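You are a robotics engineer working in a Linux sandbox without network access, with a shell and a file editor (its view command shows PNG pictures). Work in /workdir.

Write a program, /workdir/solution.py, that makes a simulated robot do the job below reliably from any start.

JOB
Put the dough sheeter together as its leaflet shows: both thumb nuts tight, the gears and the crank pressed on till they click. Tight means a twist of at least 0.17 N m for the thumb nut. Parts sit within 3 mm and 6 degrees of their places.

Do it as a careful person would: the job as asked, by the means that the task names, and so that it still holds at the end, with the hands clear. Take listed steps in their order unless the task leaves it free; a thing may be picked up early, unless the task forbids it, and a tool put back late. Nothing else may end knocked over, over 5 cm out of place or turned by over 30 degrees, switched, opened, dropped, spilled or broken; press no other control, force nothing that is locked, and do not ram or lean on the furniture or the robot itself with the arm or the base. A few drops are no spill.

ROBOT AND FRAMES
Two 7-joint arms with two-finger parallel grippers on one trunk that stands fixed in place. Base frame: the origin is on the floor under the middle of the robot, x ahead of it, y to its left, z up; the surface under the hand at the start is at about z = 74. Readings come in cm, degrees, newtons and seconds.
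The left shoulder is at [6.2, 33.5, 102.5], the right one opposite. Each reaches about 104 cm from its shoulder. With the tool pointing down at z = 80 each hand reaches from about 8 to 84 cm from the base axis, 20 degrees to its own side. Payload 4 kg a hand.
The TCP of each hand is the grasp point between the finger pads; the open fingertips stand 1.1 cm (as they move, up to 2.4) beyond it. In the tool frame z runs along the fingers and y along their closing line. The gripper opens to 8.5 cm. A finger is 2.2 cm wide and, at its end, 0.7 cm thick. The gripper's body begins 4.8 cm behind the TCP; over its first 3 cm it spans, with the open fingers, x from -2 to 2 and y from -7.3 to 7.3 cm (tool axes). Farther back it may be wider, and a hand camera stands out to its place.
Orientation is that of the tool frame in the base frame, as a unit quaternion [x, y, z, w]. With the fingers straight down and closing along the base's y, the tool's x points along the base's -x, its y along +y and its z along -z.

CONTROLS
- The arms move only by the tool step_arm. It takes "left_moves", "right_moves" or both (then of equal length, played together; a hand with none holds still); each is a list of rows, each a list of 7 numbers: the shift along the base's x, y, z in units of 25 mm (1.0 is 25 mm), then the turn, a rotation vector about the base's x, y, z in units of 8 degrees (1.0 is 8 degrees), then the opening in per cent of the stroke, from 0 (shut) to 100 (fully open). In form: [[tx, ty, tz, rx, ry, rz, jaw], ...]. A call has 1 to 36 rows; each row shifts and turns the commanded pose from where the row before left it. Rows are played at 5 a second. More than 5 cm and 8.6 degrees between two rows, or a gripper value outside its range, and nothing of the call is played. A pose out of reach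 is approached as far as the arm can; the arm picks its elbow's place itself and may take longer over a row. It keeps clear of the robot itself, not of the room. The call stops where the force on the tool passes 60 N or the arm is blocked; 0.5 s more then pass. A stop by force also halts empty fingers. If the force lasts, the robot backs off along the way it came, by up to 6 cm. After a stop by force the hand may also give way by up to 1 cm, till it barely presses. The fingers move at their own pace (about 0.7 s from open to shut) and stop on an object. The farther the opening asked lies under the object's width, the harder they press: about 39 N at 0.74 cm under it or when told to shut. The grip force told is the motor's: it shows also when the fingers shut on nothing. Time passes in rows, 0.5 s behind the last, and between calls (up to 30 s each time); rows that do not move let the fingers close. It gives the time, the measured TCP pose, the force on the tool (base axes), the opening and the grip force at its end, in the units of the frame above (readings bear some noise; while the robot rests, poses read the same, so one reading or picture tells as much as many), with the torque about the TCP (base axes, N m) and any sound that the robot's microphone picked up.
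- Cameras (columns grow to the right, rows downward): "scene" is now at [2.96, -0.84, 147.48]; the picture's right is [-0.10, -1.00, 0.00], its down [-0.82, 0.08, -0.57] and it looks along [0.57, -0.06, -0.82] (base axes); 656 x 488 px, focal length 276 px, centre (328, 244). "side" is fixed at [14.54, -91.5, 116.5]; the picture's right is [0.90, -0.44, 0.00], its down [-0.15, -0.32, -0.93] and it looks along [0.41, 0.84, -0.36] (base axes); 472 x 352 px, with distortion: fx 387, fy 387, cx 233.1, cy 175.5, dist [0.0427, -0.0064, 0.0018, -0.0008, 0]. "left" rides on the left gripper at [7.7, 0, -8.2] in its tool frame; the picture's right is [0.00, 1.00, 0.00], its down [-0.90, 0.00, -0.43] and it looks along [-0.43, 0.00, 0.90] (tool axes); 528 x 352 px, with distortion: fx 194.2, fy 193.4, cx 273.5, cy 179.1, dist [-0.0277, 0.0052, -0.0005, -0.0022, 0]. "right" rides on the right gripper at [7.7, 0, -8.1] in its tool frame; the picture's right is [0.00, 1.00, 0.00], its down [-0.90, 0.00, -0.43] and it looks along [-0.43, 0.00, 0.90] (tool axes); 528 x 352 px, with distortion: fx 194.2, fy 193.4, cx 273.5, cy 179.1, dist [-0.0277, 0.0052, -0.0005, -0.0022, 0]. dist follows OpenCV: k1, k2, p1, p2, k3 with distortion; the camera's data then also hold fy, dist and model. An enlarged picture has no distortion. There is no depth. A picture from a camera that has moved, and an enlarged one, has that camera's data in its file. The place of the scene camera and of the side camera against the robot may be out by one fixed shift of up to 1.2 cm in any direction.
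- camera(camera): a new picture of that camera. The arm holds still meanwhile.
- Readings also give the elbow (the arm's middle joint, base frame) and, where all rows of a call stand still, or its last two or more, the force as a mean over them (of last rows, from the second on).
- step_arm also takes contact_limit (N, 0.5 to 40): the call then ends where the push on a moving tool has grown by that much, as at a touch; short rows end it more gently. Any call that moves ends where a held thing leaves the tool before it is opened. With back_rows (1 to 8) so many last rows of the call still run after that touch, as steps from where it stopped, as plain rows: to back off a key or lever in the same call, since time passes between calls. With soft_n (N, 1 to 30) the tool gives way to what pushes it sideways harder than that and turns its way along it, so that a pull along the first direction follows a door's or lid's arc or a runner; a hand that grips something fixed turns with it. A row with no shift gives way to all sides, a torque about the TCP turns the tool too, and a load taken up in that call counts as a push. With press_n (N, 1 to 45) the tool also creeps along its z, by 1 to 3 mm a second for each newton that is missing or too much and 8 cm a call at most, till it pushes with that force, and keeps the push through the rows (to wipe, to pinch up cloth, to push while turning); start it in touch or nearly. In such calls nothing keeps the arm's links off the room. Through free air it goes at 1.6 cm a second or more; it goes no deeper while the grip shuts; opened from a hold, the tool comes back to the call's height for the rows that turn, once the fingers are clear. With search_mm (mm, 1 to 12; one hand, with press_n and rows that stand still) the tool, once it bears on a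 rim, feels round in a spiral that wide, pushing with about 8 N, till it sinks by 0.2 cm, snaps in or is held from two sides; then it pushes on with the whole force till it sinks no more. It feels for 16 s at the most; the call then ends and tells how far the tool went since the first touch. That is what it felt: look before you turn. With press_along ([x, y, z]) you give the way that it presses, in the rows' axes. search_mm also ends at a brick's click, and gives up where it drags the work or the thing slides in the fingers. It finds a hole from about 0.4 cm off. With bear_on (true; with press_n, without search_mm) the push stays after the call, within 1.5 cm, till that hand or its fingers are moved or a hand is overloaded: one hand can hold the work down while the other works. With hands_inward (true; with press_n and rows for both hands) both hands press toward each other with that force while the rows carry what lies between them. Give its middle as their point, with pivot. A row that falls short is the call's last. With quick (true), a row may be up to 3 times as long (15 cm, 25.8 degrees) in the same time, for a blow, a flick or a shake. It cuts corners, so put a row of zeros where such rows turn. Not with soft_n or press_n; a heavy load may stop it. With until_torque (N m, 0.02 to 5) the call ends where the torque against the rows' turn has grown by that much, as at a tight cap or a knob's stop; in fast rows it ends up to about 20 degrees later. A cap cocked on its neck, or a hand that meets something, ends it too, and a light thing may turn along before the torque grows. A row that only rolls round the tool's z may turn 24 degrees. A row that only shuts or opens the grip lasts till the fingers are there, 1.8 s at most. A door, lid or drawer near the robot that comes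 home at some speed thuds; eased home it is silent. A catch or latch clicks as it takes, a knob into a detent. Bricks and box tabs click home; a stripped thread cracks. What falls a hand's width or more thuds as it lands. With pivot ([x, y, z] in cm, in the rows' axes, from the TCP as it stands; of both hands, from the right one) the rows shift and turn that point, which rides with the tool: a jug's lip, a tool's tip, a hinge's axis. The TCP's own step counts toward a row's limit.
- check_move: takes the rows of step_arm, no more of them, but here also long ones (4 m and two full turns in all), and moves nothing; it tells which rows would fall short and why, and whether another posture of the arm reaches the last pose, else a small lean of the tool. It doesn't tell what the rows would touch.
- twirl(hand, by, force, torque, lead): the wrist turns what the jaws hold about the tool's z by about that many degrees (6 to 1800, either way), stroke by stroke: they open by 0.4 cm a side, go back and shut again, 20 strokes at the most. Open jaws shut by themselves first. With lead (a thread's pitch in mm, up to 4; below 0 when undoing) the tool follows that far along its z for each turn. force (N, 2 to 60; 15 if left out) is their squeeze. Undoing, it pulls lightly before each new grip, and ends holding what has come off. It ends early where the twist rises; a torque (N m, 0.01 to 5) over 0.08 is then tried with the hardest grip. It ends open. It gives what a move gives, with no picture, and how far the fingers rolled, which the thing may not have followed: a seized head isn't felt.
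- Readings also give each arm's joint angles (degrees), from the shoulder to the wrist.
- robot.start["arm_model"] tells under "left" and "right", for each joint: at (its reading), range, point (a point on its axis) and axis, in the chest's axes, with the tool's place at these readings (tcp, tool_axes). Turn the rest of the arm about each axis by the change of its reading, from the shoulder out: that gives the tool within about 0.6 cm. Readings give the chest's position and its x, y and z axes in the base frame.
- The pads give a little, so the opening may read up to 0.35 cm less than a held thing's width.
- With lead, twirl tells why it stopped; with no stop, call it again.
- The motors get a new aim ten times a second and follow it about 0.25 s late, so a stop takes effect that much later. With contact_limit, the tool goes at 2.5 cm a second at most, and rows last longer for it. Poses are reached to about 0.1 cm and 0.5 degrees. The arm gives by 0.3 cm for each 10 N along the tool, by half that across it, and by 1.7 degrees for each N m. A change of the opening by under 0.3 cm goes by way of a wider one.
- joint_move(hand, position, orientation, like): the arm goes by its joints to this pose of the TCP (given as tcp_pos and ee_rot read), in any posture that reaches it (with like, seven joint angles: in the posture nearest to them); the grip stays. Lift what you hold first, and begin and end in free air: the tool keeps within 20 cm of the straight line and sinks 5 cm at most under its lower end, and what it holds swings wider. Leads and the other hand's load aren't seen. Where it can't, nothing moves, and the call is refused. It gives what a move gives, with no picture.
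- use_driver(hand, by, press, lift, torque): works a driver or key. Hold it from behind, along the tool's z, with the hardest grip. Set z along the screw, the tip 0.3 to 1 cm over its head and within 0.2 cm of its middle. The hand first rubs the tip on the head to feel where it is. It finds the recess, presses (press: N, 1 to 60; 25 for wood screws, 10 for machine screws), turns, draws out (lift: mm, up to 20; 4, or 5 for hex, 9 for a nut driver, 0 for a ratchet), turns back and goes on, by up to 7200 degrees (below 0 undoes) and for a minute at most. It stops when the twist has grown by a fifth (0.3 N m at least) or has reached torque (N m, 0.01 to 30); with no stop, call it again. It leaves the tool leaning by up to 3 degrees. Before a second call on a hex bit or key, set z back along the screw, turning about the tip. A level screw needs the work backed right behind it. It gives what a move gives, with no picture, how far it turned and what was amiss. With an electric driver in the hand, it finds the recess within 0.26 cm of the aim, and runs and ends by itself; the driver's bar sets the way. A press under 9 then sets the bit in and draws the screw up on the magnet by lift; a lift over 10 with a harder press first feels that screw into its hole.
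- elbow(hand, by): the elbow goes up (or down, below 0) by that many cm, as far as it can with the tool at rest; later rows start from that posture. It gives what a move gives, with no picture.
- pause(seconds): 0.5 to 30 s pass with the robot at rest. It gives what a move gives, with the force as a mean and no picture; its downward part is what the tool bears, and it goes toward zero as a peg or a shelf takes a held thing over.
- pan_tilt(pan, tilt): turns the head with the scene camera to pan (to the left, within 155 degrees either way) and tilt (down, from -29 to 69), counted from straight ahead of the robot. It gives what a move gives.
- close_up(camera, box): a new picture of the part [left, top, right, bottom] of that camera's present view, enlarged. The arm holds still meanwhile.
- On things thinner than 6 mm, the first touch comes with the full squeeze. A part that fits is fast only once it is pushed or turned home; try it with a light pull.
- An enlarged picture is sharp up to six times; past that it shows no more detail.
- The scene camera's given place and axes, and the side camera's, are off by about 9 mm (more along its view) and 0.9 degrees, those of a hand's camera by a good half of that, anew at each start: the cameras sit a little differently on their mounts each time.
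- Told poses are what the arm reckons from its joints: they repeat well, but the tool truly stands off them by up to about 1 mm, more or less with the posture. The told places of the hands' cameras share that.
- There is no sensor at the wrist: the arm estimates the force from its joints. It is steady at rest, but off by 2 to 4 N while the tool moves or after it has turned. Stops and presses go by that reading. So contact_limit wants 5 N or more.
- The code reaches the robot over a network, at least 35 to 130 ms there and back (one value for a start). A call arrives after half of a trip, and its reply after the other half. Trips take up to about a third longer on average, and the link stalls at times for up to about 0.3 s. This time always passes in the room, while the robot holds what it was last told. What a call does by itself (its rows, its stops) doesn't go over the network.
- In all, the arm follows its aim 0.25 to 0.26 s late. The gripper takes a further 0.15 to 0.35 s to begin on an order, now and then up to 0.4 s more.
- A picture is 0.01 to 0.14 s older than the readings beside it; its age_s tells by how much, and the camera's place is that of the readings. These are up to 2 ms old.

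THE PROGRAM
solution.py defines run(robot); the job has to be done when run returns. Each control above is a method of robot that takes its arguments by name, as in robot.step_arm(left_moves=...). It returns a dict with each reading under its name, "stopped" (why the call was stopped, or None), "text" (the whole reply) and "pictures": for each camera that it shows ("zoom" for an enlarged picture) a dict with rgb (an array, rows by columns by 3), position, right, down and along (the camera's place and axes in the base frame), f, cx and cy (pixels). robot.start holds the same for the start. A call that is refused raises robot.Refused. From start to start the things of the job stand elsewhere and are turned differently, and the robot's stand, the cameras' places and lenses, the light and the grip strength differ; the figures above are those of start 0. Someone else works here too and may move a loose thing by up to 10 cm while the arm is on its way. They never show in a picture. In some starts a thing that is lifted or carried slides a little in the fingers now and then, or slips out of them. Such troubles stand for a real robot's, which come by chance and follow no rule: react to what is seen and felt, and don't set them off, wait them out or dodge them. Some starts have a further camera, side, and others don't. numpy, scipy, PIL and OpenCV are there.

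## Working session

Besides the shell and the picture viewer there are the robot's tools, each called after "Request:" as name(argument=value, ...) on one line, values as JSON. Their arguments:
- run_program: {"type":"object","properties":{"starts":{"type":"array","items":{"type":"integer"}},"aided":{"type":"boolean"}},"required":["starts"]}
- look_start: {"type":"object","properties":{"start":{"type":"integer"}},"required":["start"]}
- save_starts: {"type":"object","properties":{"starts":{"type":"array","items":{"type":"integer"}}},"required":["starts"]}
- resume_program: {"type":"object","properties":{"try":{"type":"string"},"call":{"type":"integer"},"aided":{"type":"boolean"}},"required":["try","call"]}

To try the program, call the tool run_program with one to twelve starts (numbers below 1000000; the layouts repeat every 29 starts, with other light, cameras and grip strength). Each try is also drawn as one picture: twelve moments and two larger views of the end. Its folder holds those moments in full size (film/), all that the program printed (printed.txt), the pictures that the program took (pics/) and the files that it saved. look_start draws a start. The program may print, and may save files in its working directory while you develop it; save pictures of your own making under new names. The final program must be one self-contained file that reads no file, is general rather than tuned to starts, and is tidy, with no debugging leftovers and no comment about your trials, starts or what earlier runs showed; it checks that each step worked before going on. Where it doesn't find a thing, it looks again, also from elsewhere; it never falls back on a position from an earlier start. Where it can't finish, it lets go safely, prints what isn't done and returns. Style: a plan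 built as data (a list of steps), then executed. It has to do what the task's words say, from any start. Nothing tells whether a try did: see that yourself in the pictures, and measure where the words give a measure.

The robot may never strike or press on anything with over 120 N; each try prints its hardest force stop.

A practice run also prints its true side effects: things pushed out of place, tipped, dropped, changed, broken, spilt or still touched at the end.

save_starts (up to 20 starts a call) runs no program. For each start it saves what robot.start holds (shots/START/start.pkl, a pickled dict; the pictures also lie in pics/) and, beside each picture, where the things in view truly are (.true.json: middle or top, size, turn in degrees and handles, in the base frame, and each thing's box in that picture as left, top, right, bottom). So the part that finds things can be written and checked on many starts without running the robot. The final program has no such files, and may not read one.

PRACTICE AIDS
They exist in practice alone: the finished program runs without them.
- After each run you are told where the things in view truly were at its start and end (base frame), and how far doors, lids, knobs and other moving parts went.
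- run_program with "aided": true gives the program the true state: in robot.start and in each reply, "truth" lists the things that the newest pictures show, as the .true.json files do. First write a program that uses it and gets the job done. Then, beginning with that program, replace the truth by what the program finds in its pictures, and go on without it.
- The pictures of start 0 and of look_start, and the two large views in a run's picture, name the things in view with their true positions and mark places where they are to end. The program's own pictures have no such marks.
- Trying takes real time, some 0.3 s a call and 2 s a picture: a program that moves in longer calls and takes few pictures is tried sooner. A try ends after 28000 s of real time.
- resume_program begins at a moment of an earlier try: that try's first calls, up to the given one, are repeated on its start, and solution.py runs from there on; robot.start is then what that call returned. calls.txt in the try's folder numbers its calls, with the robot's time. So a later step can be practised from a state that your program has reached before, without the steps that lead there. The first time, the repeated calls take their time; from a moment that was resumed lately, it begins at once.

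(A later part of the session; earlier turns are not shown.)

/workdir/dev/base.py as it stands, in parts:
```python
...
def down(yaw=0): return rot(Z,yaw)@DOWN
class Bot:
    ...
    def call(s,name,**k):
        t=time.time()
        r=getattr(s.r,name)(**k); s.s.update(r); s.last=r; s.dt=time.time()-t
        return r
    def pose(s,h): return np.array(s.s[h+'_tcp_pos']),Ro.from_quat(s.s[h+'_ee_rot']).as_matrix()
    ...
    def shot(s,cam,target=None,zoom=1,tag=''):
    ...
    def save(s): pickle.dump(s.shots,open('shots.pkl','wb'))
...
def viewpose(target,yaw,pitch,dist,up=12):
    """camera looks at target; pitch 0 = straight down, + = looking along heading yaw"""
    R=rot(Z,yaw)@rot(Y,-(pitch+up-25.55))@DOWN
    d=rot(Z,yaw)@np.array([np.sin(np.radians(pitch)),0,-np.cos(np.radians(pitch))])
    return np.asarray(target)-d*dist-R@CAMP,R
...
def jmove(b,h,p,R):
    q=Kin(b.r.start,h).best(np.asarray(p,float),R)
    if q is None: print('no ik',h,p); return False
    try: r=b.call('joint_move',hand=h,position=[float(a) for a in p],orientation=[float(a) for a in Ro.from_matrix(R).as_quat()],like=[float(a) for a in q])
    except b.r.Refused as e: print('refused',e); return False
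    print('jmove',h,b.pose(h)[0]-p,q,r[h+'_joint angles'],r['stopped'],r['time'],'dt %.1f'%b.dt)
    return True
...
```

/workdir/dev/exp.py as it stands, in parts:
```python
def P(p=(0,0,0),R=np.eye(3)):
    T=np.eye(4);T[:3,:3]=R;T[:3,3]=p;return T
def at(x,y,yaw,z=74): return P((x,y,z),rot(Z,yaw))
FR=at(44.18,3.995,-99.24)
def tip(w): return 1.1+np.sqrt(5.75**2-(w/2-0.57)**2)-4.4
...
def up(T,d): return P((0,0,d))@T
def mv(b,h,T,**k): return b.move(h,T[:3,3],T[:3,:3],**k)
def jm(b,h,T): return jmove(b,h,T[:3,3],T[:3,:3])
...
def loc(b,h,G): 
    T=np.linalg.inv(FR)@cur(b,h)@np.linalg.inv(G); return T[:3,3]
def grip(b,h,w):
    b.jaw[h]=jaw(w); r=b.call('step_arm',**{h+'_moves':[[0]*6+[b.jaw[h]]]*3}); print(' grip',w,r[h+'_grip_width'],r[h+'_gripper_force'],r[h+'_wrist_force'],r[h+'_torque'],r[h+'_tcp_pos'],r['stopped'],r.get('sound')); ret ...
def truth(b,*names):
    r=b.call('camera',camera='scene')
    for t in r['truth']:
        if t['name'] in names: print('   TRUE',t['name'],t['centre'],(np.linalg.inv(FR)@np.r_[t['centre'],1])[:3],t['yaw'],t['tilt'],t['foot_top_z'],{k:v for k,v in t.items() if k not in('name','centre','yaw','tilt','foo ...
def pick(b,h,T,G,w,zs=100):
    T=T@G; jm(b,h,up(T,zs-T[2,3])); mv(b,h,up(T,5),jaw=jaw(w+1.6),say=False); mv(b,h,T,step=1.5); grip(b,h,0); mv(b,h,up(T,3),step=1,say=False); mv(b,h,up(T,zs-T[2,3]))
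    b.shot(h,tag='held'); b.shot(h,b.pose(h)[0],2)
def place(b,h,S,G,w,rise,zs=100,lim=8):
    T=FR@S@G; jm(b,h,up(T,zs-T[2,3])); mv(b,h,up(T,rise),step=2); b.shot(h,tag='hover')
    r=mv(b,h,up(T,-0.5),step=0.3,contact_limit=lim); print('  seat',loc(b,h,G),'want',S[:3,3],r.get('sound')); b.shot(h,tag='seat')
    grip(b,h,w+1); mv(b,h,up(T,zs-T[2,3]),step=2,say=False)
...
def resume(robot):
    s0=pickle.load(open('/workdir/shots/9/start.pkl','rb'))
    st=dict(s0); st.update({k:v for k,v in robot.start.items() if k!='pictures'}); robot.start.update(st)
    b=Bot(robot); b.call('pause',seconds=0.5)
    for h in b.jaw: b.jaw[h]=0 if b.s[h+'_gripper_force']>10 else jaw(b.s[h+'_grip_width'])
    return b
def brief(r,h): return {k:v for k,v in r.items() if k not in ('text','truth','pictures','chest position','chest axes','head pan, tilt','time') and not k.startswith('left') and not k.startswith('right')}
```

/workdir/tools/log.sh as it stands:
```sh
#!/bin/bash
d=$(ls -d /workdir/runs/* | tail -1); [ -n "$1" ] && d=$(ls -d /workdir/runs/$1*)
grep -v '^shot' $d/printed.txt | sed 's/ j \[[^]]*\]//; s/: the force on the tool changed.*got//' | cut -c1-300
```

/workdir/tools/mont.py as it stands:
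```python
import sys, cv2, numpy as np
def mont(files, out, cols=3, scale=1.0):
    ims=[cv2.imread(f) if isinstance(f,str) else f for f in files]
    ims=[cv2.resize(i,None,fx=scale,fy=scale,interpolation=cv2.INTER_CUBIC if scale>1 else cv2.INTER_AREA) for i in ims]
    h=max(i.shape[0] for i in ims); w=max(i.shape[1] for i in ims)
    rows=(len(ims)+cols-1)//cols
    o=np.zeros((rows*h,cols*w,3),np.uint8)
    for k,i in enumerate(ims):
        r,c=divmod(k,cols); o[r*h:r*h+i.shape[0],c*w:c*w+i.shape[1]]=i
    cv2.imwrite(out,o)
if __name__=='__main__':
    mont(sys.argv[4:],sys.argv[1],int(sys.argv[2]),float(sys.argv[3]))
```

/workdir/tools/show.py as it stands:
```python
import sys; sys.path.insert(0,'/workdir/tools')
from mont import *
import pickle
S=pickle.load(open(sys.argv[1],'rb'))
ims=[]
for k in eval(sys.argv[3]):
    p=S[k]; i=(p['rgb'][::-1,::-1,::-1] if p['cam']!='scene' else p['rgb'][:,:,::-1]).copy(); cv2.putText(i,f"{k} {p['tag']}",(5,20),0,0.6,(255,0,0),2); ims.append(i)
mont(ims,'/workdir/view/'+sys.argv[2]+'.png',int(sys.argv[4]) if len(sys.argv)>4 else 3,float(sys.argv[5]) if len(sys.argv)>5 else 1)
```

Request:
resume_program(try="010_start9", call=211, aided=true)

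```text
start 9: the program ran to its end; ended at 934 s after 97 calls; force stops 1, the hardest at 60 N; side effects: none; picture: runs/012_start9/film.png
truly, at the start (base frame, cm): sheeter frame middle [44.0, 2.8, 82.9], turned -99.0 degrees; roller scraper middle [47.1, 40.8, 75.8], turned -5.0 degrees; steel roller middle [47.5, 20.5, 76.5], turned -90.0 degrees; blue roller middle [46.3, 27.5, 76.5], turned -90.0 degrees; bearing block middle [28.5, -11.6, 75.8], turned -35.0 degrees; bearing cap middle [28.2, -3.7, 76.2], turned 15.0 degrees; feed shelf middle [42.4, -26.9, 75.0], turned -14.0 degrees; bearing block middle [25.6, -23.7, 75.8], turned 98.0 degrees; bearing cap middle [26.4, 6.3, 76.2], turned 25.0 degrees; feed shelf middle [34.9, -40.7, 75.0], turned 154.0 degrees; tie bar middle [37.4, 34.1, 75.1], turned -172.0 degrees; gear guard middle [58.3, -45.8, 80.2], turned -128.0 degrees; thumb nut middle [36.1, -14.3, 74.9], turned -25.0 degrees; thumb nut middle [45.2, -18.3, 74.9], turned -163.0 degrees; brass gear middle [56.6, -17.6, 76.5], turned -180.0 degrees; black gear middle [56.6, -22.4, 76.5], turned -180.0 degrees
truly, at the end (base frame, cm): sheeter frame middle [44.0, 2.8, 82.9], turned -99.0 degrees; steel roller middle [43.9, 2.1, 81.2], turned 171.0 degrees; blue roller middle [44.1, 3.3, 85.5], turned 171.0 degrees; bearing block middle [45.8, 13.7, 84.0], turned -99.0 degrees; bearing cap middle [42.7, -5.7, 88.5], turned -99.0 degrees; feed shelf middle [50.2, 3.1, 83.6], turned -99.0 degrees; bearing block middle [42.6, -5.6, 84.0], turned 81.0 degrees; bearing cap middle [45.7, 13.7, 88.5], turned -99.0 degrees; feed shelf middle [38.1, 4.9, 84.2], turned 83.0 degrees; tie bar middle [46.8, 3.6, 90.4],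 turned 81.0 degrees; gear guard middle [42.2, -7.9, 84.2], turned -99.0 degrees; thumb nut middle [45.3, -6.1, 91.0], turned -32.0 degrees; thumb nut middle [48.4, 13.3, 91.0], turned -167.0 degrees; brass gear middle [42.4, -7.5, 81.2], turned 171.0 degrees; black gear middle [42.4, -7.5, 85.5], turned 171.0 degrees; crank handle middle [54.4, -38.2, 75.0], turned 6.0 degrees
r': '1, the hardest at 60 N', 'stopped in row 5 (right hand)': "the force on the tool changed by as much as was asked; the commanded pose now lies on the row's line, as far along as the tool got"}
move right [ 41.66 -11.72  82.83] err [-0.208 -1.502 -0.004] [-0.087 -0.074 -0.166] F [-0.2, -1.5, 0.2] w 0.0 j [32.0, 31.4, 1.7, 110.1, -1.2, 38.6, -128.9] stopped in row 5 (right hand): the force on the tool changed by as much as was asked; the commanded pose now lies on the row's line, as far along as the tool got t 925.6 dt 4.1
[14.618  0.042  7.194] {'stopped': "stopped in row 5 (right hand): the force on the tool changed by as much as was asked; the commanded pose now lies on the row's line, as far along as the tool got", 'stops so far': '1, the hardest at 60 N', 'stopped in row 5 (right hand)': "the force on the tool changed by as much as was asked; the commanded pose now lies on the row's line, as far along as the tool got"}
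move right [ 41.69 -11.73  82.85] err [-0.21  -1.709  0.016] [0.026 0.323 0.48 ] F [0.4, -1.1, 0.4] w 0.0 j [31.6, 31.5, 1.5, 109.8, -1.5, 38.9, -127.9] stopped in row 5 (right hand): the force on the tool changed by as much as was asked; the commanded pose now lies on the row's line, as far along as the tool got t 927.2 dt 4.2
[14.622  0.047  7.216] {'stopped': "stopped in row 5 (right hand): the force on the tool changed by as much as was asked; the commanded pose now lies on the row's line, as far along as the tool got", 'stops so far': '1, the hardest at 60 N', 'stopped in row 5 (right hand)': "the force on the tool changed by as much as was asked; the commanded pose now lies on the row's line, as far along as the tool got"}
shot 13 right  378.5 (354, 528, 3) dt 0.8
   TRUE sheeter frame [44.0, 2.8, 82.9] [1.208 0.014 8.9  ] -99.0 0 [74.0, 91.8] {}
   TRUE gear guard [42.2, -7.9, 84.2] [12.059 -0.044 10.2  ] -99.0 0 [78.0, 90.4] {}
   TRUE crank handle [54.4, -38.2, 75.0] [40.006 16.863  1.   ] 6.0 90 [74.0, 76.0] {}
shot 14 scene  1276.9 (488, 656, 3) dt 1.2
 grip 3.5 3.49 0.1 [-0.9, 0.0, 0.3] [0.04, -0.19, -0.05] [41.69, -11.69, 82.81] None None
move right [ 41.54 -12.09  97.66] err [-0.023  0.003  0.026] [-0.148  0.175 -0.005] F [0.0, -0.2, -1.0] w 3.49 j [32.6, 18.1, 3.1, 98.0, -1.0, 64.1, -128.5]  t 930.5 dt 1.0
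   TRUE crank handle [54.4, -38.2, 75.0] [40.006 16.863  1.   ] 6.0 90 [74.0, 76.0] {}
   TRUE crank handle [54.4, -38.2, 75.0] [40.006 16.863  1.   ] 6.0 90 [74.0, 76.0] {}
shot 15 scene  1276.9 (488, 656, 3) dt 0.8
```

```bash
cd /workdir; d=$(ls -d runs/* | tail -1); tools/log.sh | grep -v jmove | sed 's/err.*F \[/F [/' | cut -c1-200; python3 tools/show.py $d/shots.pkl a "[4,5,7,8,9,11,13,14,15]" 3 0.8
```

```text
move right [ 56.65 -18.68  83.45] F [0.0, 0.5, -1.0] w 5.65  t 818.0 dt 1.5
move right [ 56.53 -18.76  77.55] F [-0.8, 0.5, -0.1] w 5.65  t 819.8 dt 1.9
 grip 0 4.21 39.9 [-0.6, -0.2, -0.5] [-0.15, -0.08, 0.02] [56.49, -18.74, 77.52] None None
move right [ 56.59 -18.63  97.52] F [-0.6, 1.6, -3.2] w 4.21  t 823.1 dt 2.9
move right [ 41.38 -13.47  82.26] F [-0.8, 0.8, -1.8] w 4.21  t 826.8 dt 2.6
   TRUE brass gear [41.6, -12.3, 81.2] [16.498  0.07   7.2  ] 172.0 90 [78.9, 83.5] {}
move right [ 41.87 -10.22  82.21] F [-1.3, -1.0, -2.7] w 4.21  t 829.8 dt 4.1
[13.292 -0.008  7.184] {'stopped': None}
move right [41.96 -9.43 82.21] F [0.3, 0.6, -2.5] w 4.21  t 831.0 dt 2.3
[12.497 -0.027  7.185] {'stopped': None}
move right [42.08 -8.91 82.22] F [-0.6, 0.2, -2.0] w 4.21  t 832.0 dt 2.5
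[11.965 -0.001  7.194] {'stopped': None}
move right [42.06 -8.96 82.23] F [-0.4, 0.1, -3.4] w 4.21  t 832.8 dt 2.0
[12.018 -0.013  7.204] {'stopped': None}
move right [42.08 -8.68 82.19] F [-1.5, -2.2, -3.3] w 4.21  t 833.8 dt 2.9
[11.733 -0.033  7.17 ] {'stopped': None, 'heard': 'snap'}
move right [42.09 -8.68 82.19] F [-3.4, -7.2, -2.0] w 4.21  t 834.5 dt 2.3
[11.736 -0.034  7.165] {'stopped': None}
move right [42.09 -8.66 82.21] F [-5.9, -14.0, -1.8] w 4.21  t 835.5 dt 2.8
[11.724 -0.034  7.176] {'stopped': None}
   TRUE sheeter frame [44.0, 2.8, 82.9] [1.208 0.014 8.9  ] -99.0 0 [74.0, 91.8] {}
   TRUE steel roller [43.9, 2.0, 81.2] [2.014 0.044 7.2  ] 171.0 90 [78.9, 83.5] {}
   TRUE blue roller [44.0, 3.2, 85.5] [ 0.814 -0.05  11.5  ] 171.0 90 [83.2, 87.8] {}
   TRUE brass gear [42.4, -7.5, 81.2] [11.632  0.089  7.2  ] 171.0 90 [78.9, 83.5] {}
move right [42.09 -8.67 82.2 ] F [-6.1, -12.1, -2.0] w 4.21  t 836.5 dt 2.0
[11.726 -0.028  7.174] {'stopped': None}
move right [42.09 -8.67 82.19] F [-4.3, -6.0, -3.3] w 4.21  t 837.5 dt 2.3
[11.725 -0.027  7.166] {'stopped': None}
 grip 5.2 5.26 0.1 [-0.2, 0.2, 0.3] [-0.03, -0.03, -0.03] [42.09, -8.67, 82.2] None None
move right [ 41.75 -11.65  82.38] F [-0.3, 1.3, -0.2] w 5.26  t 840.3 dt 0.9
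move right [ 41.62 -11.92  97.01] F [0.1, 1.8, -0.2] w 5.26  t 841.9 dt 1.7
   TRUE brass gear [42.4, -7.5, 81.2] [11.632  0.089  7.2  ] 171.0 90 [78.9, 83.4] {}
move right [ 56.6  -23.58  83.66] F [-0.1, 0.6, 1.2] w 5.65  t 845.6 dt 1.6
move right [ 56.58 -23.52  77.44] F [-0.6, 0.7, 0.5] w 5.65  t 847.6 dt 1.4
 grip 0 4.21 40.8 [-3.1, 0.2, 0.3] [-0.11, 0.04, 0.0] [56.52, -23.52, 77.45] None None
move right [ 56.65 -23.63  97.52] F [-0.4, 0.9, -1.0] w 4.21  t 851.1 dt 1.9
move right [ 41.43 -13.33  86.46] F [-0.7, 0.9, -0.2] w 4.21  t 855.4 dt 3.0
   TRUE black gear [41.7, -12.2, 85.5] [16.383  0.153 11.5  ] 163.0 91 [83.3, 87.8] {}
move right [ 41.83 -10.3   86.46] F [1.1, -0.8, 0.6] w 4.21  t 859.1 dt 5.2
[13.373 -0.026 11.439] {'stopped': None}
move right [41.99 -9.43 86.46] F [-0.9, -1.3, -1.8] w 4.21  t 860.5 dt 3.0
[12.49  -0.01  11.437] {'stopped': None}
move right [42.11 -8.96 86.52] F [0.0, 0.0, -2.0] w 4.21  t 861.5 dt 2.4
[12.012  0.044 11.491] {'stopped': None}
move right [42.12 -8.91 86.47] F [-0.5, -0.9, -1.6] w 4.21  t 862.3 dt 1.9
[11.964  0.046 11.438] {'stopped': None}
move right [42.09 -8.67 86.42] F [0.2, -2.0, -2.7] w 4.21  t 863.1 dt 2.6
[11.722 -0.032 11.399] {'stopped': None, 'heard': 'snap'}
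move right [42.1  -8.63 86.51] F [-1.6, -4.6, -2.0] w 4.21  t 863.9 dt 2.3
[11.686 -0.031 11.484] {'stopped': None}
move right [42.09 -8.62 86.48] F [-3.6, -12.7, -1.4] w 4.21  t 864.8 dt 2.7
[11.676 -0.038 11.456] {'stopped': None}
   TRUE sheeter frame [44.0, 2.8, 82.9] [1.208 0.014 8.9  ] -99.0 0 [74.0, 91.8] {}
   TRUE steel roller [43.9, 2.1, 81.2] [1.915 0.028 7.2  ] 171.0 90 [78.9, 83.5] {}
   TRUE blue roller [44.0, 3.3, 85.5] [ 0.715 -0.066 11.5  ] 171.0 90 [83.2, 87.8] {}
   TRUE black gear [42.3, -7.5, 85.5] [11.648 -0.01  11.5  ] 173.0 90 [83.3, 87.8] {}
move right [42.1  -8.62 86.46] F [-3.2, -10.7, -1.7] w 4.21  t 865.8 dt 2.0
[11.674 -0.031 11.436] {'stopped': None}
move right [42.12 -8.63 86.47] F [-1.2, -2.6, -2.5] w 4.21  t 866.8 dt 2.6
[11.679 -0.004 11.448] {'stopped': None}
 grip 5.2 5.15 0.1 [0.4, 1.3, -0.5] [-0.11, 0.09, 0.02] [42.09, -8.63, 86.43] None None
move right [ 41.69 -11.84  86.66] F [0.2, 1.3, -1.0] w 5.15  t 870.0 dt 0.7
move right [ 41.59 -11.94  96.96] F [-0.6, -0.8, -1.7] w 5.15  t 871.2 dt 0.8
   TRUE black gear [42.4, -7.5, 85.5] [11.632  0.089 11.5  ] 171.0 90 [83.2, 87.8] {}
move right [ 58.05 -45.98  86.95] F [-0.6, -0.2, 1.8] w 4.61  t 877.5 dt 1.1
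 grip 0 2.99 41.1 [-0.5, 0.0, 1.1] [0.13, -0.03, 0.11] [58.04, -46.03, 86.99] None None
move right [ 58.06 -45.94 105.1 ] F [0.2, -1.1, -1.7] w 2.99  t 881.9 dt 2.0
move right [ 42.18  -8.23 101.86] F [-1.1, -0.7, -0.3] w 2.99  t 886.4 dt 1.9
move right [42.16 -8.23 90.97] F [-0.5, -0.9, -0.2] w 2.99 stopped in row 3 (right hand) t 895.8 dt 2.8
  seat [11.988  0.006  3.996] want [11.98  0.    3.9 ] None
 grip 4 3.96 0.0 [-0.6, -0.2, -0.9] [-0.05, -0.08, 0.01] [42.17, -8.23, 90.97] None None
   TRUE sheeter frame [44.0, 2.8, 82.9] [1.208 0.014 8.9  ] -99.0 0 [74.0, 91.8] {}
   TRUE gear guard [42.2, -7.9, 84.2] [12.059 -0.044 10.2  ] -99.0 0 [78.0, 90.4] {}
move right [ 52.07 -36.82  77.75] F [4.8, 1.2, 15.1] w 4.25  t 906.5 dt 1.5
 grip 0 0.0 32.0 [-0.6, -0.4, 0.9] [-0.12, -0.1, -0.05] [51.85, -36.93, 78.36] stopped in row 1 (right hand): the force on the tool passed its limit at 60 N (the readings are from after the stop); the
move right [ 51.19 -36.92 100.04] F [-1.1, -1.2, -0.3] w 0.0  t 910.4 dt 1.8
move right [ 41.45 -13.11  82.81] F [-1.2, -0.2, -1.4] w 0.0  t 915.3 dt 1.6
   TRUE crank handle [54.4, -38.2, 75.0] [40.006 16.863  1.   ] 6.0 90 [74.0, 76.0] {}
move right [ 41.64 -11.72  82.89] F [0.2, -1.4, 0.5] w 0.0  t 917.0 dt 2.0
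[14.621  0.017  7.254] {'stopped': None, 'stops so far': '1, the hardest at 60 N'}
move right [ 41.66 -11.73  82.82] F [-0.8, -6.6, 2.4] w 0.0  t 918.0 dt 3.1
[14.626  0.041  7.186] {'stopped': None, 'stops so far': '1, the hardest at 60 N'}
move right [ 41.66 -11.7   82.83] F [-2.5, -19.0, 4.7] w 0.0  t 919.2 dt 3.7
[14.616  0.033  7.181] {'stopped': None, 'stops so far': '1, the hardest at 60 N'}
move right [ 41.65 -11.7   82.83] F [0.4, -3.0, 0.5] w 0.0 stopped in row 3 (right hand) t 920.8 dt 4.5
[14.626  0.033  7.174] {'stopped': "stopped in row 3 (right hand)"}
move right [ 41.67 -11.71  82.83] F [0.2, 0.1, 0.8] w 0.0 stopped in row 4 (right hand) t 922.5 dt 4.5
[14.621  0.047  7.183] {'stopped': "stopped in row 4 (right hand)"}
move right [ 41.68 -11.72  82.83] F [-0.4, -1.2, 0.3] w 0.0 stopped in row 5 (right hand) t 924.0 dt 4.3
[14.62   0.053  7.19 ] {'stopped': "stopped in row 5 (right hand)"}
move right [ 41.66 -11.72  82.83] F [-0.2, -1.5, 0.2] w 0.0 stopped in row 5 (right hand) t 925.6 dt 4.1
[14.618  0.042  7.194] {'stopped': "stopped in row 5 (right hand)"}
move right [ 41.69 -11.73  82.85] F [0.4, -1.1, 0.4] w 0.0 stopped in row 5 (right hand) t 927.2 dt 4.2
[14.622  0.047  7.216] {'stopped': "stopped in row 5 (right hand)"}
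   TRUE sheeter frame [44.0, 2.8, 82.9] [1.208 0.014 8.9  ] -99.0 0 [74.0, 91.8] {}
   TRUE gear guard [42.2, -7.9, 84.2] [12.059 -0.044 10.2  ] -99.0 0 [78.0, 90.4] {}
   TRUE crank handle [54.4, -38.2, 75.0] [40.006 16.863  1.   ] 6.0 90 [74.0, 76.0] {}
 grip 3.5 3.49 0.1 [-0.9, 0.0, 0.3] [0.04, -0.19, -0.05] [41.69, -11.69, 82.81] None None
move right [ 41.54 -12.09  97.66] F [0.0, -0.2, -1.0] w 3.49  t 930.5 dt 1.0
   TRUE crank handle [54.4, -38.2, 75.0] [40.006 16.863  1.   ] 6.0 90 [74.0, 76.0] {}
   TRUE crank handle [54.4, -38.2, 75.0] [40.006 16.863  1.   ] 6.0 90 [74.0, 76.0] {}
```

View /workdir/view/a.png

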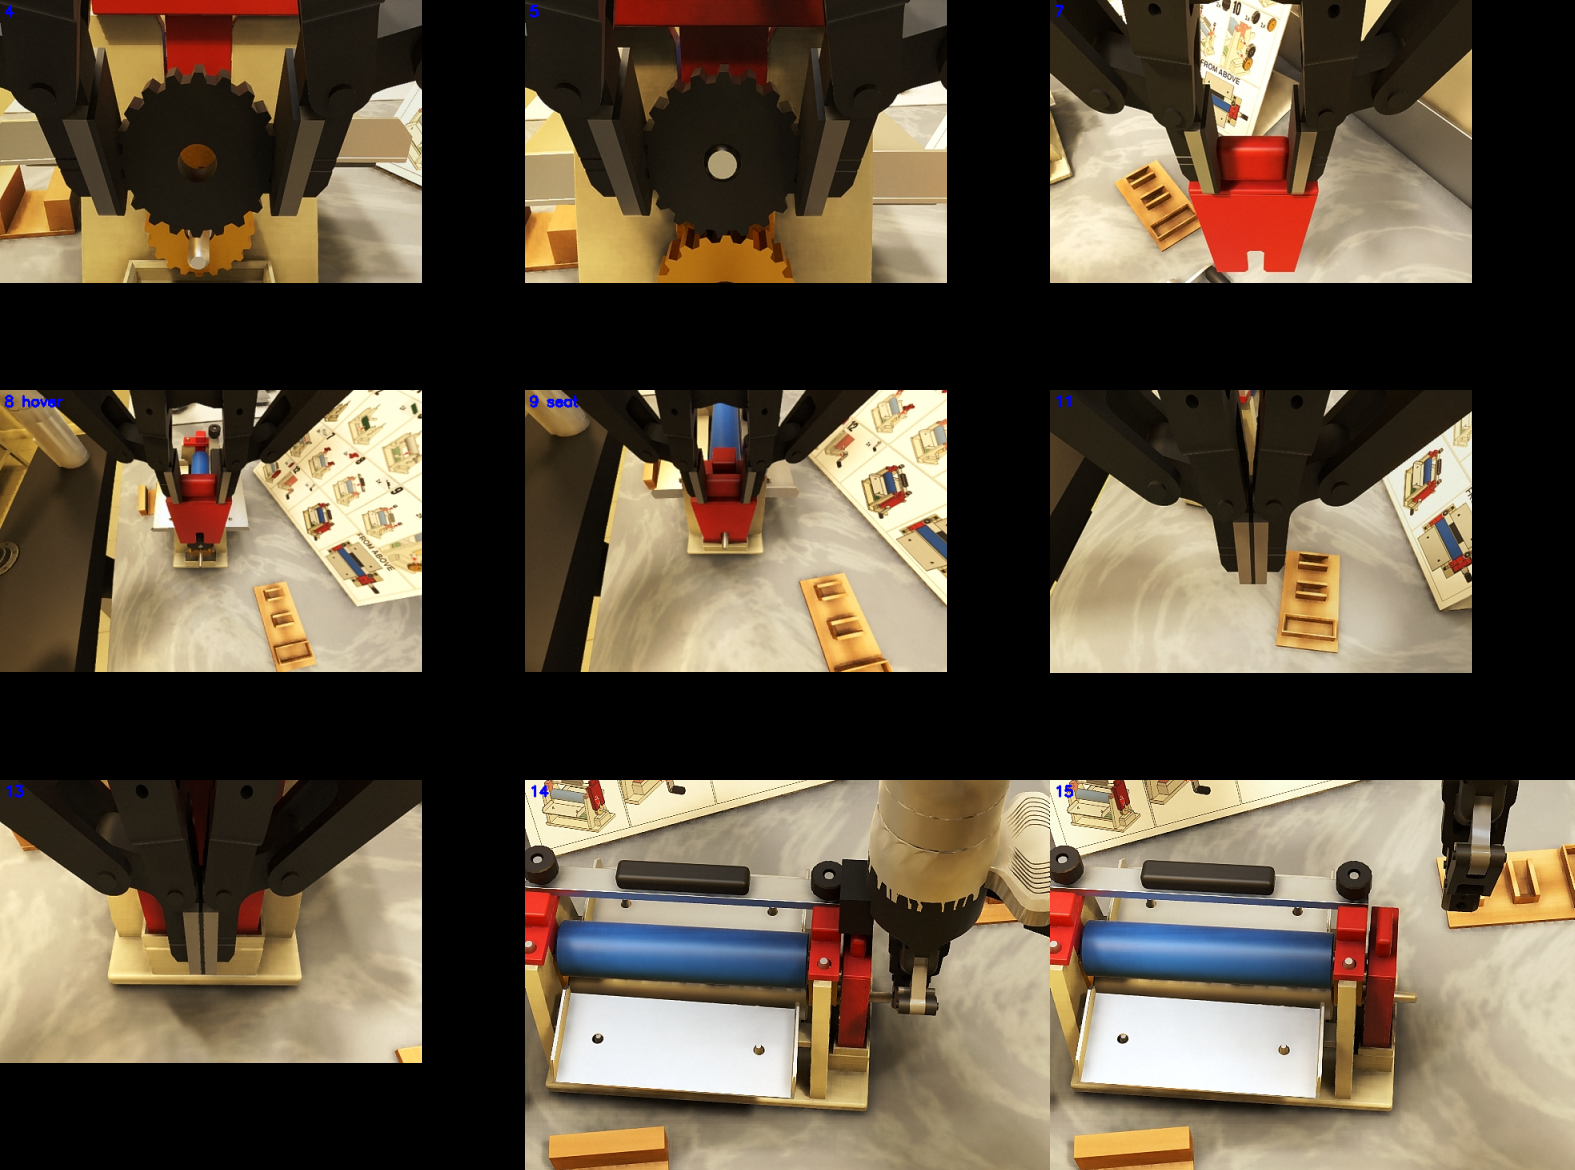

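```bash
cd /workdir && tail -32 runs/012_start9/calls.txt | tr '\n' ';'
cat dev/base.py dev/exp.py > solution.py; cat >> solution.py <<'EOF'
def run(robot):
    b=resume(robot)
    try:
        h='right'
        G=P((4.0,5.3,tip(2)-0.7),down(180))
        pick(b,h,at(51.07,-35.62,-82.85,75),G,2.2,100)
        T=FR@P((16,0,7.2))@G; jm(b,h,up(T,16))
        c=up(T,16)[:3,3].copy()
        def st(d,n=1):
            c[:]+=np.array(d)*n
            r=b.call('step_arm',right_moves=[[*[float(a)/2.5 for a in d],0,0,0,0]]*n); print('step',d,n,b.pose(h)[0]-c,np.degrees(Ro.from_matrix(b.pose(h)[1]@T[:3,:3].T).as_rotvec()),r['time'],r[h+'_wrist_force'])
        for k in range(3): st((0,0,0))
        for k in range(5): st((0,0,-.02))
        for k in range(5): st((0,0,-.1))
        for k in range(5): st((0,0,-.3))
        for k in range(5): st((0,0,-1),2); st((0,0,0),2)
        mv(b,h,T); b.shot(h,b.pose(h)[0],1.5); truth(b,'crank handle')
        for x in (14.6,14.2,13.9,13.7,13.5,13.3,13.1,12.9):
            r=mv(b,h,FR@P((x,0,7.2))@G,step=.3,contact_limit=15); print(loc(b,h,G),brief(r,h)); 
            if r.get('heard'): break
        b.shot(h,b.pose(h)[0],1.5); truth(b,'crank handle','sheeter frame')
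        b.shot('scene',FR[:3,3]+[0,-8,8],4)
        grip(b,h,4); truth(b,'crank handle'); mv(b,h,FR@P((15,0,22))@G); truth(b,'crank handle'); b.call('pause',seconds=3); truth(b,'crank handle')
        b.shot('scene',FR[:3,3]+[0,-8,8],4)
    finally: b.save()
EOF
```

```text
277 897.5 s step_arm;278 899.9 s step_arm;279 899.9 s camera;280 903.6 s joint_move;281 905.1 s step_arm;282 906.5 s step_arm;283 907.8 s step_arm;284 908.8 s step_arm;285 910.4 s step_arm;286 910.4 s camera;287 910.5 s close_up;288 913.9 s joint_move;289 915.3 s step_arm;290 915.4 s close_up;291 915.5 s camera;292 917.0 s step_arm;293 918.0 s step_arm;294 919.2 s step_arm;295 920.8 s step_arm;296 922.5 s step_arm;297 924.0 s step_arm;298 925.6 s step_arm;299 927.2 s step_arm;300 927.3 s close_up;301 927.4 s camera;302 927.5 s close_up;303 929.1 s step_arm;304 930.5 s step_arm;305 930.5 s camera;306 934.1 s pause;307 934.2 s camera;308 934.3 s close_up;
```

Request:
resume_program(try="010_start9", call=211, aided=true)

```text
start 9: the program ran to its end; ended at 868 s after 59 calls; force stops 0; side effects: none; picture: runs/013_start9/film.png
truly, at the start (base frame, cm): sheeter frame middle [44.0, 2.8, 82.9], turned -99.0 degrees; roller scraper middle [47.1, 40.8, 75.8], turned -5.0 degrees; steel roller middle [47.5, 20.5, 76.5], turned -90.0 degrees; blue roller middle [46.3, 27.5, 76.5], turned -90.0 degrees; bearing block middle [28.5, -11.6, 75.8], turned -35.0 degrees; bearing cap middle [28.2, -3.7, 76.2], turned 15.0 degrees; feed shelf middle [42.4, -26.9, 75.0], turned -14.0 degrees; bearing block middle [25.6, -23.7, 75.8], turned 98.0 degrees; bearing cap middle [26.4, 6.3, 76.2], turned 25.0 degrees; feed shelf middle [34.9, -40.7, 75.0], turned 154.0 degrees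; tie bar middle [37.4, 34.1, 75.1], turned -172.0 degrees; gear guard middle [58.3, -45.8, 80.2], turned -128.0 degrees; thumb nut middle [36.1, -14.3, 74.9], turned -25.0 degrees; thumb nut middle [45.2, -18.3, 74.9], turned -163.0 degrees; brass gear middle [56.6, -17.6, 76.5], turned -180.0 degrees; black gear middle [56.6, -22.4, 76.5], turned -180.0 degrees
truly, at the end (base frame, cm): sheeter frame middle [44.0, 2.8, 82.9], turned -99.0 degrees; steel roller middle [43.9, 2.0, 81.2], turned 171.0 degrees; blue roller middle [44.0, 3.2, 85.5], turned 171.0 degrees; bearing block middle [45.7, 13.7, 84.0], turned -99.0 degrees; bearing cap middle [42.7, -5.7, 88.5], turned -99.0 degrees; feed shelf middle [50.2, 3.1, 83.6], turned -99.0 degrees; bearing block middle [42.6, -5.6, 84.0], turned 81.0 degrees; bearing cap middle [45.7, 13.7, 88.5], turned -99.0 degrees; feed shelf middle [38.1, 4.9, 84.2], turned 82.0 degrees; tie bar middle [46.8, 3.6, 90.4], turned 81.0 degrees; gear guard middle [58.3, -45.8, 80.2], turned -128.0 degrees; thumb nut middle [45.3, -6.1, 91.0], turned -32.0 degrees; thumb nut middle [48.4, 13.2, 91.0], turned -167.0 degrees; brass gear middle [56.6, -17.6, 76.5], turned -180.0 degrees; black gear middle [56.6, -22.4, 76.5], turned -180.0 degrees; crank handle middle [54.1, -37.7, 75.0], turned 7.0 degrees
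15.19  82.94] err [-0.005  0.025  0.006] [-0.175 -0.148 -0.005] F [-0.5, 1.4, -0.7] w 0.0 j [24.9, 33.6, 1.8, 105.0, -1.2, 41.2, -121.9]  t 854.3 dt 1.8
[14.58  -0.003  7.18 ] {'stopped': None}
move right [ 46.46 -14.81  82.97] err [-0.029  0.01   0.036] [ 0.384 -0.275 -0.005] F [0.1, -0.5, 0.0] w 0.0 j [24.8, 33.7, 1.4, 104.9, -1.6, 41.1, -121.7]  t 855.3 dt 1.0
[14.182 -0.023  7.246] {'stopped': None}
move right [ 46.48 -14.56  82.94] err [-0.057 -0.036  0.006] [-0.135  0.336 -0.092] F [-0.6, -0.1, -0.5] w 0.0 j [25.4, 34.2, 1.7, 103.9, -1.5, 42.3, -122.2]  t 856.2 dt 0.9
[13.942 -0.053  7.222] {'stopped': None}
move right [ 46.63 -14.38  82.93] err [ 0.061 -0.054 -0.004] [-0.1   -0.236 -0.005] F [1.3, 0.1, 0.5] w 0.0 j [25.9, 34.2, 1.9, 103.9, -1.3, 41.9, -122.7]  t 857.0 dt 0.8
[13.745  0.077  7.169] {'stopped': None}
move right [ 46.57 -14.09  82.91] err [-0.031  0.039 -0.024] [0.349 0.297 0.318] F [-0.5, -1.3, -0.2] w 0.0 j [25.4, 34.4, 1.3, 103.6, -1.8, 42.1, -121.9]  t 857.8 dt 0.7
[13.487 -0.07   7.229] {'stopped': None}
move right [ 46.65 -13.87  82.91] err [ 0.017  0.062 -0.024] [-0.175 -0.149 -0.092] F [0.6, 1.7, 0.0] w 0.0 j [26.5, 34.4, 2.0, 103.5, -1.4, 42.0, -123.2]  t 858.7 dt 1.0
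[13.233  0.018  7.15 ] {'stopped': None}
move right [ 46.63 -13.75  82.93] err [-0.035 -0.016 -0.004] [-0.175 -0.149 -0.092] F [0.2, -0.8, 0.3] w 0.0 j [26.6, 34.4, 2.0, 103.5, -1.4, 42.0, -123.3]  t 859.5 dt 0.7
[13.117 -0.021  7.17 ] {'stopped': None}
move right [ 46.79 -13.55  82.93] err [ 0.092 -0.013 -0.004] [ 0.026  0.323 -0.092] F [-0.4, 0.9, 0.0] w 0.0 j [26.5, 34.8, 1.8, 102.6, -1.6, 42.9, -123.1]  t 860.3 dt 0.6
[12.891  0.09   7.224] {'stopped': None}
shot 3 right  281.5 (354, 528, 3) dt 0.7
   TRUE sheeter frame [44.0, 2.8, 82.9] [1.208 0.014 8.9  ] -99.0 0 [74.0, 91.8] {}
   TRUE crank handle [54.1, -37.7, 75.0] [39.561 16.486  1.   ] 7.0 90 [74.0, 76.0] {}
shot 4 scene  1276.9 (488, 656, 3) dt 0.8
 grip 4 4.0 0.1 [-0.5, 0.8, 0.1] [-0.17, -0.02, 0.02] [46.76, -13.56, 82.92] None None
   TRUE crank handle [54.1, -37.7, 75.0] [39.561 16.486  1.   ] 7.0 90 [74.0, 76.0] {}
move right [ 46.29 -15.65  97.75] err [-0.07  -0.041  0.016] [ 0.397 -0.113 -0.005] F [-0.3, 1.2, -0.4] w 4.0 j [23.7, 21.1, 1.1, 93.4, -0.7, 65.2, -121.7]  t 864.2 dt 1.3
   TRUE crank handle [54.1, -37.7, 75.0] [39.561 16.486  1.   ] 7.0 90 [74.0, 76.0] {}
   TRUE crank handle [54.1, -37.7, 75.0] [39.561 16.486  1.   ] 7.0 90 [74.0, 76.0] {}
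shot 5 scene  1276.9 (488, 656, 3) dt 0.9
```

```bash
cd /workdir; d=$(ls -d runs/* | tail -1); tools/log.sh | grep -v jmove | sed 's/err.*F \[/F [/' | cut -c1-200; python3 tools/show.py $d/shots.pkl a "[2,3,4,5]" 4 0.7
```

```text
move right [ 57.13 -39.09  77.59] F [-2.8, -1.7, 13.2] w 3.82  t 819.8 dt 1.4
 grip 0 1.73 40.3 [-3.2, -2.9, 15.2] [-0.49, -0.52, 0.14] [57.07, -39.1, 77.69] None None
move right [ 56.87 -38.92 100.03] F [-1.7, -1.6, -0.6] w 0.0  t 824.5 dt 1.6
step (0, 0, 0) 1 [ 0.01   0.007 -0.054] [-0.1   -0.236 -0.005] 828.5 [-0.4, -1.9, 0.0]
step (0, 0, 0) 1 [ 0.01   0.007 -0.044] [-0.1   -0.236 -0.005] 829.3 [-0.4, -2.0, -0.1]
step (0, 0, 0) 1 [ 0.01   0.007 -0.044] [-0.1   -0.236 -0.005] 830.1 [-0.5, -1.8, -0.2]
step (0, 0, -0.02) 1 [ 0.01   0.007 -0.024] [-0.1   -0.236 -0.005] 830.9 [-0.5, -1.7, -0.5]
step (0, 0, -0.02) 1 [ 0.01   0.007 -0.004] [-0.1   -0.236 -0.005] 831.6 [-0.5, -1.7, -0.4]
step (0, 0, -0.02) 1 [0.01  0.007 0.016] [-0.1   -0.236 -0.005] 832.4 [-0.5, -1.7, -0.4]
step (0, 0, -0.02) 1 [0.01  0.007 0.036] [-0.1   -0.236 -0.005] 833.2 [-0.5, -1.7, -0.4]
step (0, 0, -0.02) 1 [ 0.     0.027 -0.034] [-0.1   -0.236 -0.005] 834.0 [-0.7, -1.4, -0.5]
step (0, 0, -0.1) 1 [ 0.01   0.027 -0.014] [-0.1   -0.236 -0.005] 834.8 [-0.6, -1.4, -0.2]
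step (0, 0, -0.1) 1 [-0.01   0.017 -0.034] [-0.1   -0.236 -0.005] 835.6 [-0.8, -1.7, 0.0]
step (0, 0, -0.1) 1 [-0.02   0.017  0.056] [-0.1   -0.236 -0.005] 836.4 [-1.0, -1.6, 0.0]
step (0, 0, -0.1) 1 [-0.01   0.027  0.066] [-0.1   -0.236 -0.005] 837.1 [-0.7, -1.3, -0.1]
step (0, 0, -0.1) 1 [0.02  0.027 0.016] [-0.1   -0.236 -0.005] 837.9 [-1.3, -1.2, 0.0]
step (0, 0, -0.3) 1 [ 0.02   0.017 -0.034] [-0.1   -0.236 -0.005] 838.7 [-2.0, -1.2, 0.1]
step (0, 0, -0.3) 1 [0.02  0.027 0.016] [-0.1   -0.236 -0.005] 839.5 [-1.9, -1.6, 0.4]
step (0, 0, -0.3) 1 [ 0.02   0.027 -0.014] [-0.1   -0.236 -0.005] 840.3 [-1.6, -1.1, -0.1]
step (0, 0, -0.3) 1 [-0.01   0.027 -0.044] [-0.1   -0.236 -0.005] 841.1 [-1.6, -1.1, 0.6]
step (0, 0, -0.3) 1 [0.    0.037 0.006] [-0.1   -0.236 -0.005] 841.9 [-1.4, 0.1, 0.9]
step (0, 0, -1) 2 [-0.05  -0.023 -0.034] [-0.1   -0.236 -0.005] 842.8 [-0.8, -1.0, 0.2]
step (0, 0, 0) 2 [-0.05  -0.023 -0.004] [-0.1   -0.236 -0.005] 843.8 [-1.3, -1.3, 0.0]
step (0, 0, -1) 2 [-0.08  -0.013 -0.044] [-0.087 -0.074 -0.005] 844.8 [-1.5, -0.4, -0.1]
step (0, 0, 0) 2 [-0.03  -0.013  0.006] [-0.1   -0.236 -0.005] 845.8 [-1.3, -0.6, -0.4]
step (0, 0, -1) 2 [-0.03  -0.013 -0.024] [-0.1   -0.236 -0.005] 846.8 [-1.4, -0.9, -0.4]
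step (0, 0, 0) 2 [-0.04  -0.013  0.016] [-0.1   -0.236 -0.005] 847.8 [-1.4, -0.7, -0.4]
step (0, 0, -1) 2 [ 0.01   0.007 -0.024] [-0.1   -0.236 -0.005] 848.8 [-1.5, -1.5, -0.3]
step (0, 0, 0) 2 [0.    0.007 0.016] [-0.1   -0.236 -0.005] 849.7 [-1.3, -1.6, -0.4]
step (0, 0, -1) 2 [ 0.02  -0.013 -0.004] [-0.1   -0.236 -0.005] 850.7 [-1.5, -1.0, -1.5]
step (0, 0, 0) 2 [ 0.02  -0.023 -0.014] [-0.1   -0.236 -0.005] 851.7 [-1.4, -0.8, -1.7]
move right [ 46.23 -16.56  82.93] F [-1.9, -1.7, 0.2] w 0.0  t 852.5 dt 0.9
   TRUE crank handle [54.1, -37.7, 75.0] [39.561 16.486  1.   ] 7.0 90 [74.0, 76.0] {}
move right [ 46.42 -15.19  82.94] F [-0.5, 1.4, -0.7] w 0.0  t 854.3 dt 1.8
[14.58  -0.003  7.18 ] {'stopped': None}
move right [ 46.46 -14.81  82.97] F [0.1, -0.5, 0.0] w 0.0  t 855.3 dt 1.0
[14.182 -0.023  7.246] {'stopped': None}
move right [ 46.48 -14.56  82.94] F [-0.6, -0.1, -0.5] w 0.0  t 856.2 dt 0.9
[13.942 -0.053  7.222] {'stopped': None}
move right [ 46.63 -14.38  82.93] F [1.3, 0.1, 0.5] w 0.0  t 857.0 dt 0.8
[13.745  0.077  7.169] {'stopped': None}
move right [ 46.57 -14.09  82.91] F [-0.5, -1.3, -0.2] w 0.0  t 857.8 dt 0.7
[13.487 -0.07   7.229] {'stopped': None}
move right [ 46.65 -13.87  82.91] F [0.6, 1.7, 0.0] w 0.0  t 858.7 dt 1.0
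[13.233  0.018  7.15 ] {'stopped': None}
move right [ 46.63 -13.75  82.93] F [0.2, -0.8, 0.3] w 0.0  t 859.5 dt 0.7
[13.117 -0.021  7.17 ] {'stopped': None}
move right [ 46.79 -13.55  82.93] F [-0.4, 0.9, 0.0] w 0.0  t 860.3 dt 0.6
[12.891  0.09   7.224] {'stopped': None}
   TRUE sheeter frame [44.0, 2.8, 82.9] [1.208 0.014 8.9  ] -99.0 0 [74.0, 91.8] {}
   TRUE crank handle [54.1, -37.7, 75.0] [39.561 16.486  1.   ] 7.0 90 [74.0, 76.0] {}
 grip 4 4.0 0.1 [-0.5, 0.8, 0.1] [-0.17, -0.02, 0.02] [46.76, -13.56, 82.92] None None
   TRUE crank handle [54.1, -37.7, 75.0] [39.561 16.486  1.   ] 7.0 90 [74.0, 76.0] {}
move right [ 46.29 -15.65  97.75] F [-0.3, 1.2, -0.4] w 4.0  t 864.2 dt 1.3
   TRUE crank handle [54.1, -37.7, 75.0] [39.561 16.486  1.   ] 7.0 90 [74.0, 76.0] {}
   TRUE crank handle [54.1, -37.7, 75.0] [39.561 16.486  1.   ] 7.0 90 [74.0, 76.0] {}
```

View /workdir/view/a.png

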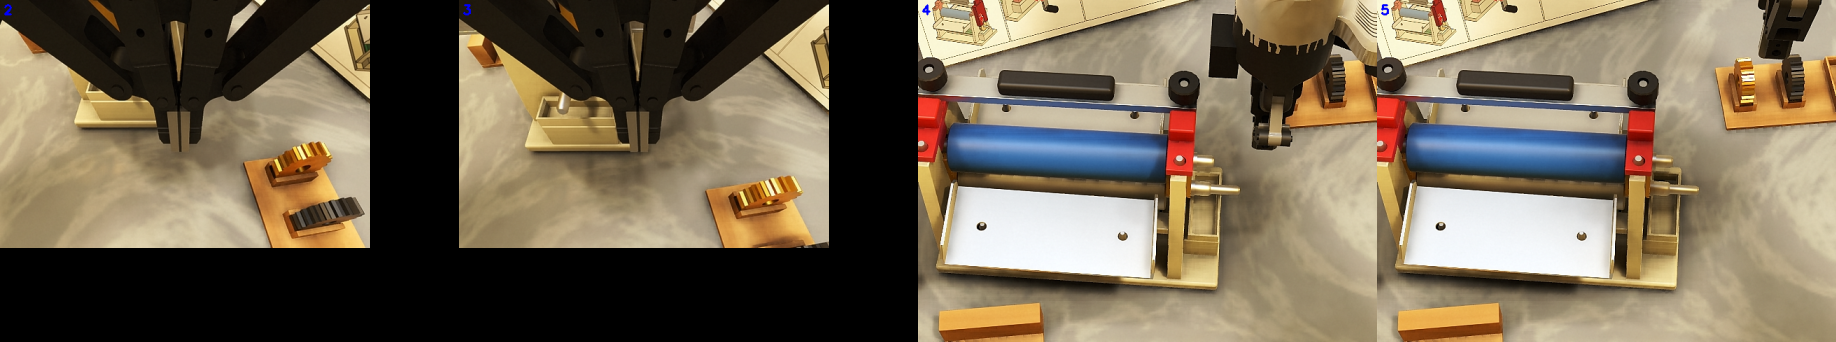

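```bash
cd /workdir && cat dev/base.py dev/exp.py > solution.py; cat >> solution.py <<'EOF'
def run(robot):
    b=resume(robot)
    try:
        h='right'
        G=P((0.4,0,10.6+tip(3)),down(180))
        pick(b,h,at(58.243,-45.74,-127.7),G,3,105); place(b,h,P((11.98,0,3.9)),G,3,5,108)
        for yaw,pitch in ((0,0),(-60,40),(60,40),(120,40),(0,45)):
            p,R=viewpose([54.1,-37.7,75],yaw,pitch,22)
            if jmove(b,h,p,R): b.shot(h,[54.1,-37.7,75],3.5,'crank')
        G=P((4.0,5.3,tip(2)-0.7),down(180))
        pick(b,h,at(51.07,-35.62,-82.85,75),G,2.2,100)
        T=FR@P((16,0,7.2))@G; jm(b,h,up(T,16))
        mv(b,h,T); b.shot(h,b.pose(h)[0],1.5); truth(b,'crank handle')
        for x in (14.6,14.2,13.9,13.7,13.5,13.3,13.1,12.9):
            r=mv(b,h,FR@P((x,0,7.2))@G,step=.3,contact_limit=15); print(loc(b,h,G),brief(r,h)); 
            if r.get('heard'): break
        b.shot(h,b.pose(h)[0],1.5); truth(b,'crank handle','sheeter frame')
        b.shot('scene',FR[:3,3]+[0,-8,8],4)
        grip(b,h,4); truth(b,'crank handle'); mv(b,h,FR@P((15,0,22))@G); truth(b,'crank handle'); b.call('pause',seconds=3); truth(b,'crank handle')
        b.shot('scene',FR[:3,3]+[0,-8,8],4)
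    finally: b.save()
EOF
```

```text
(no output)
```

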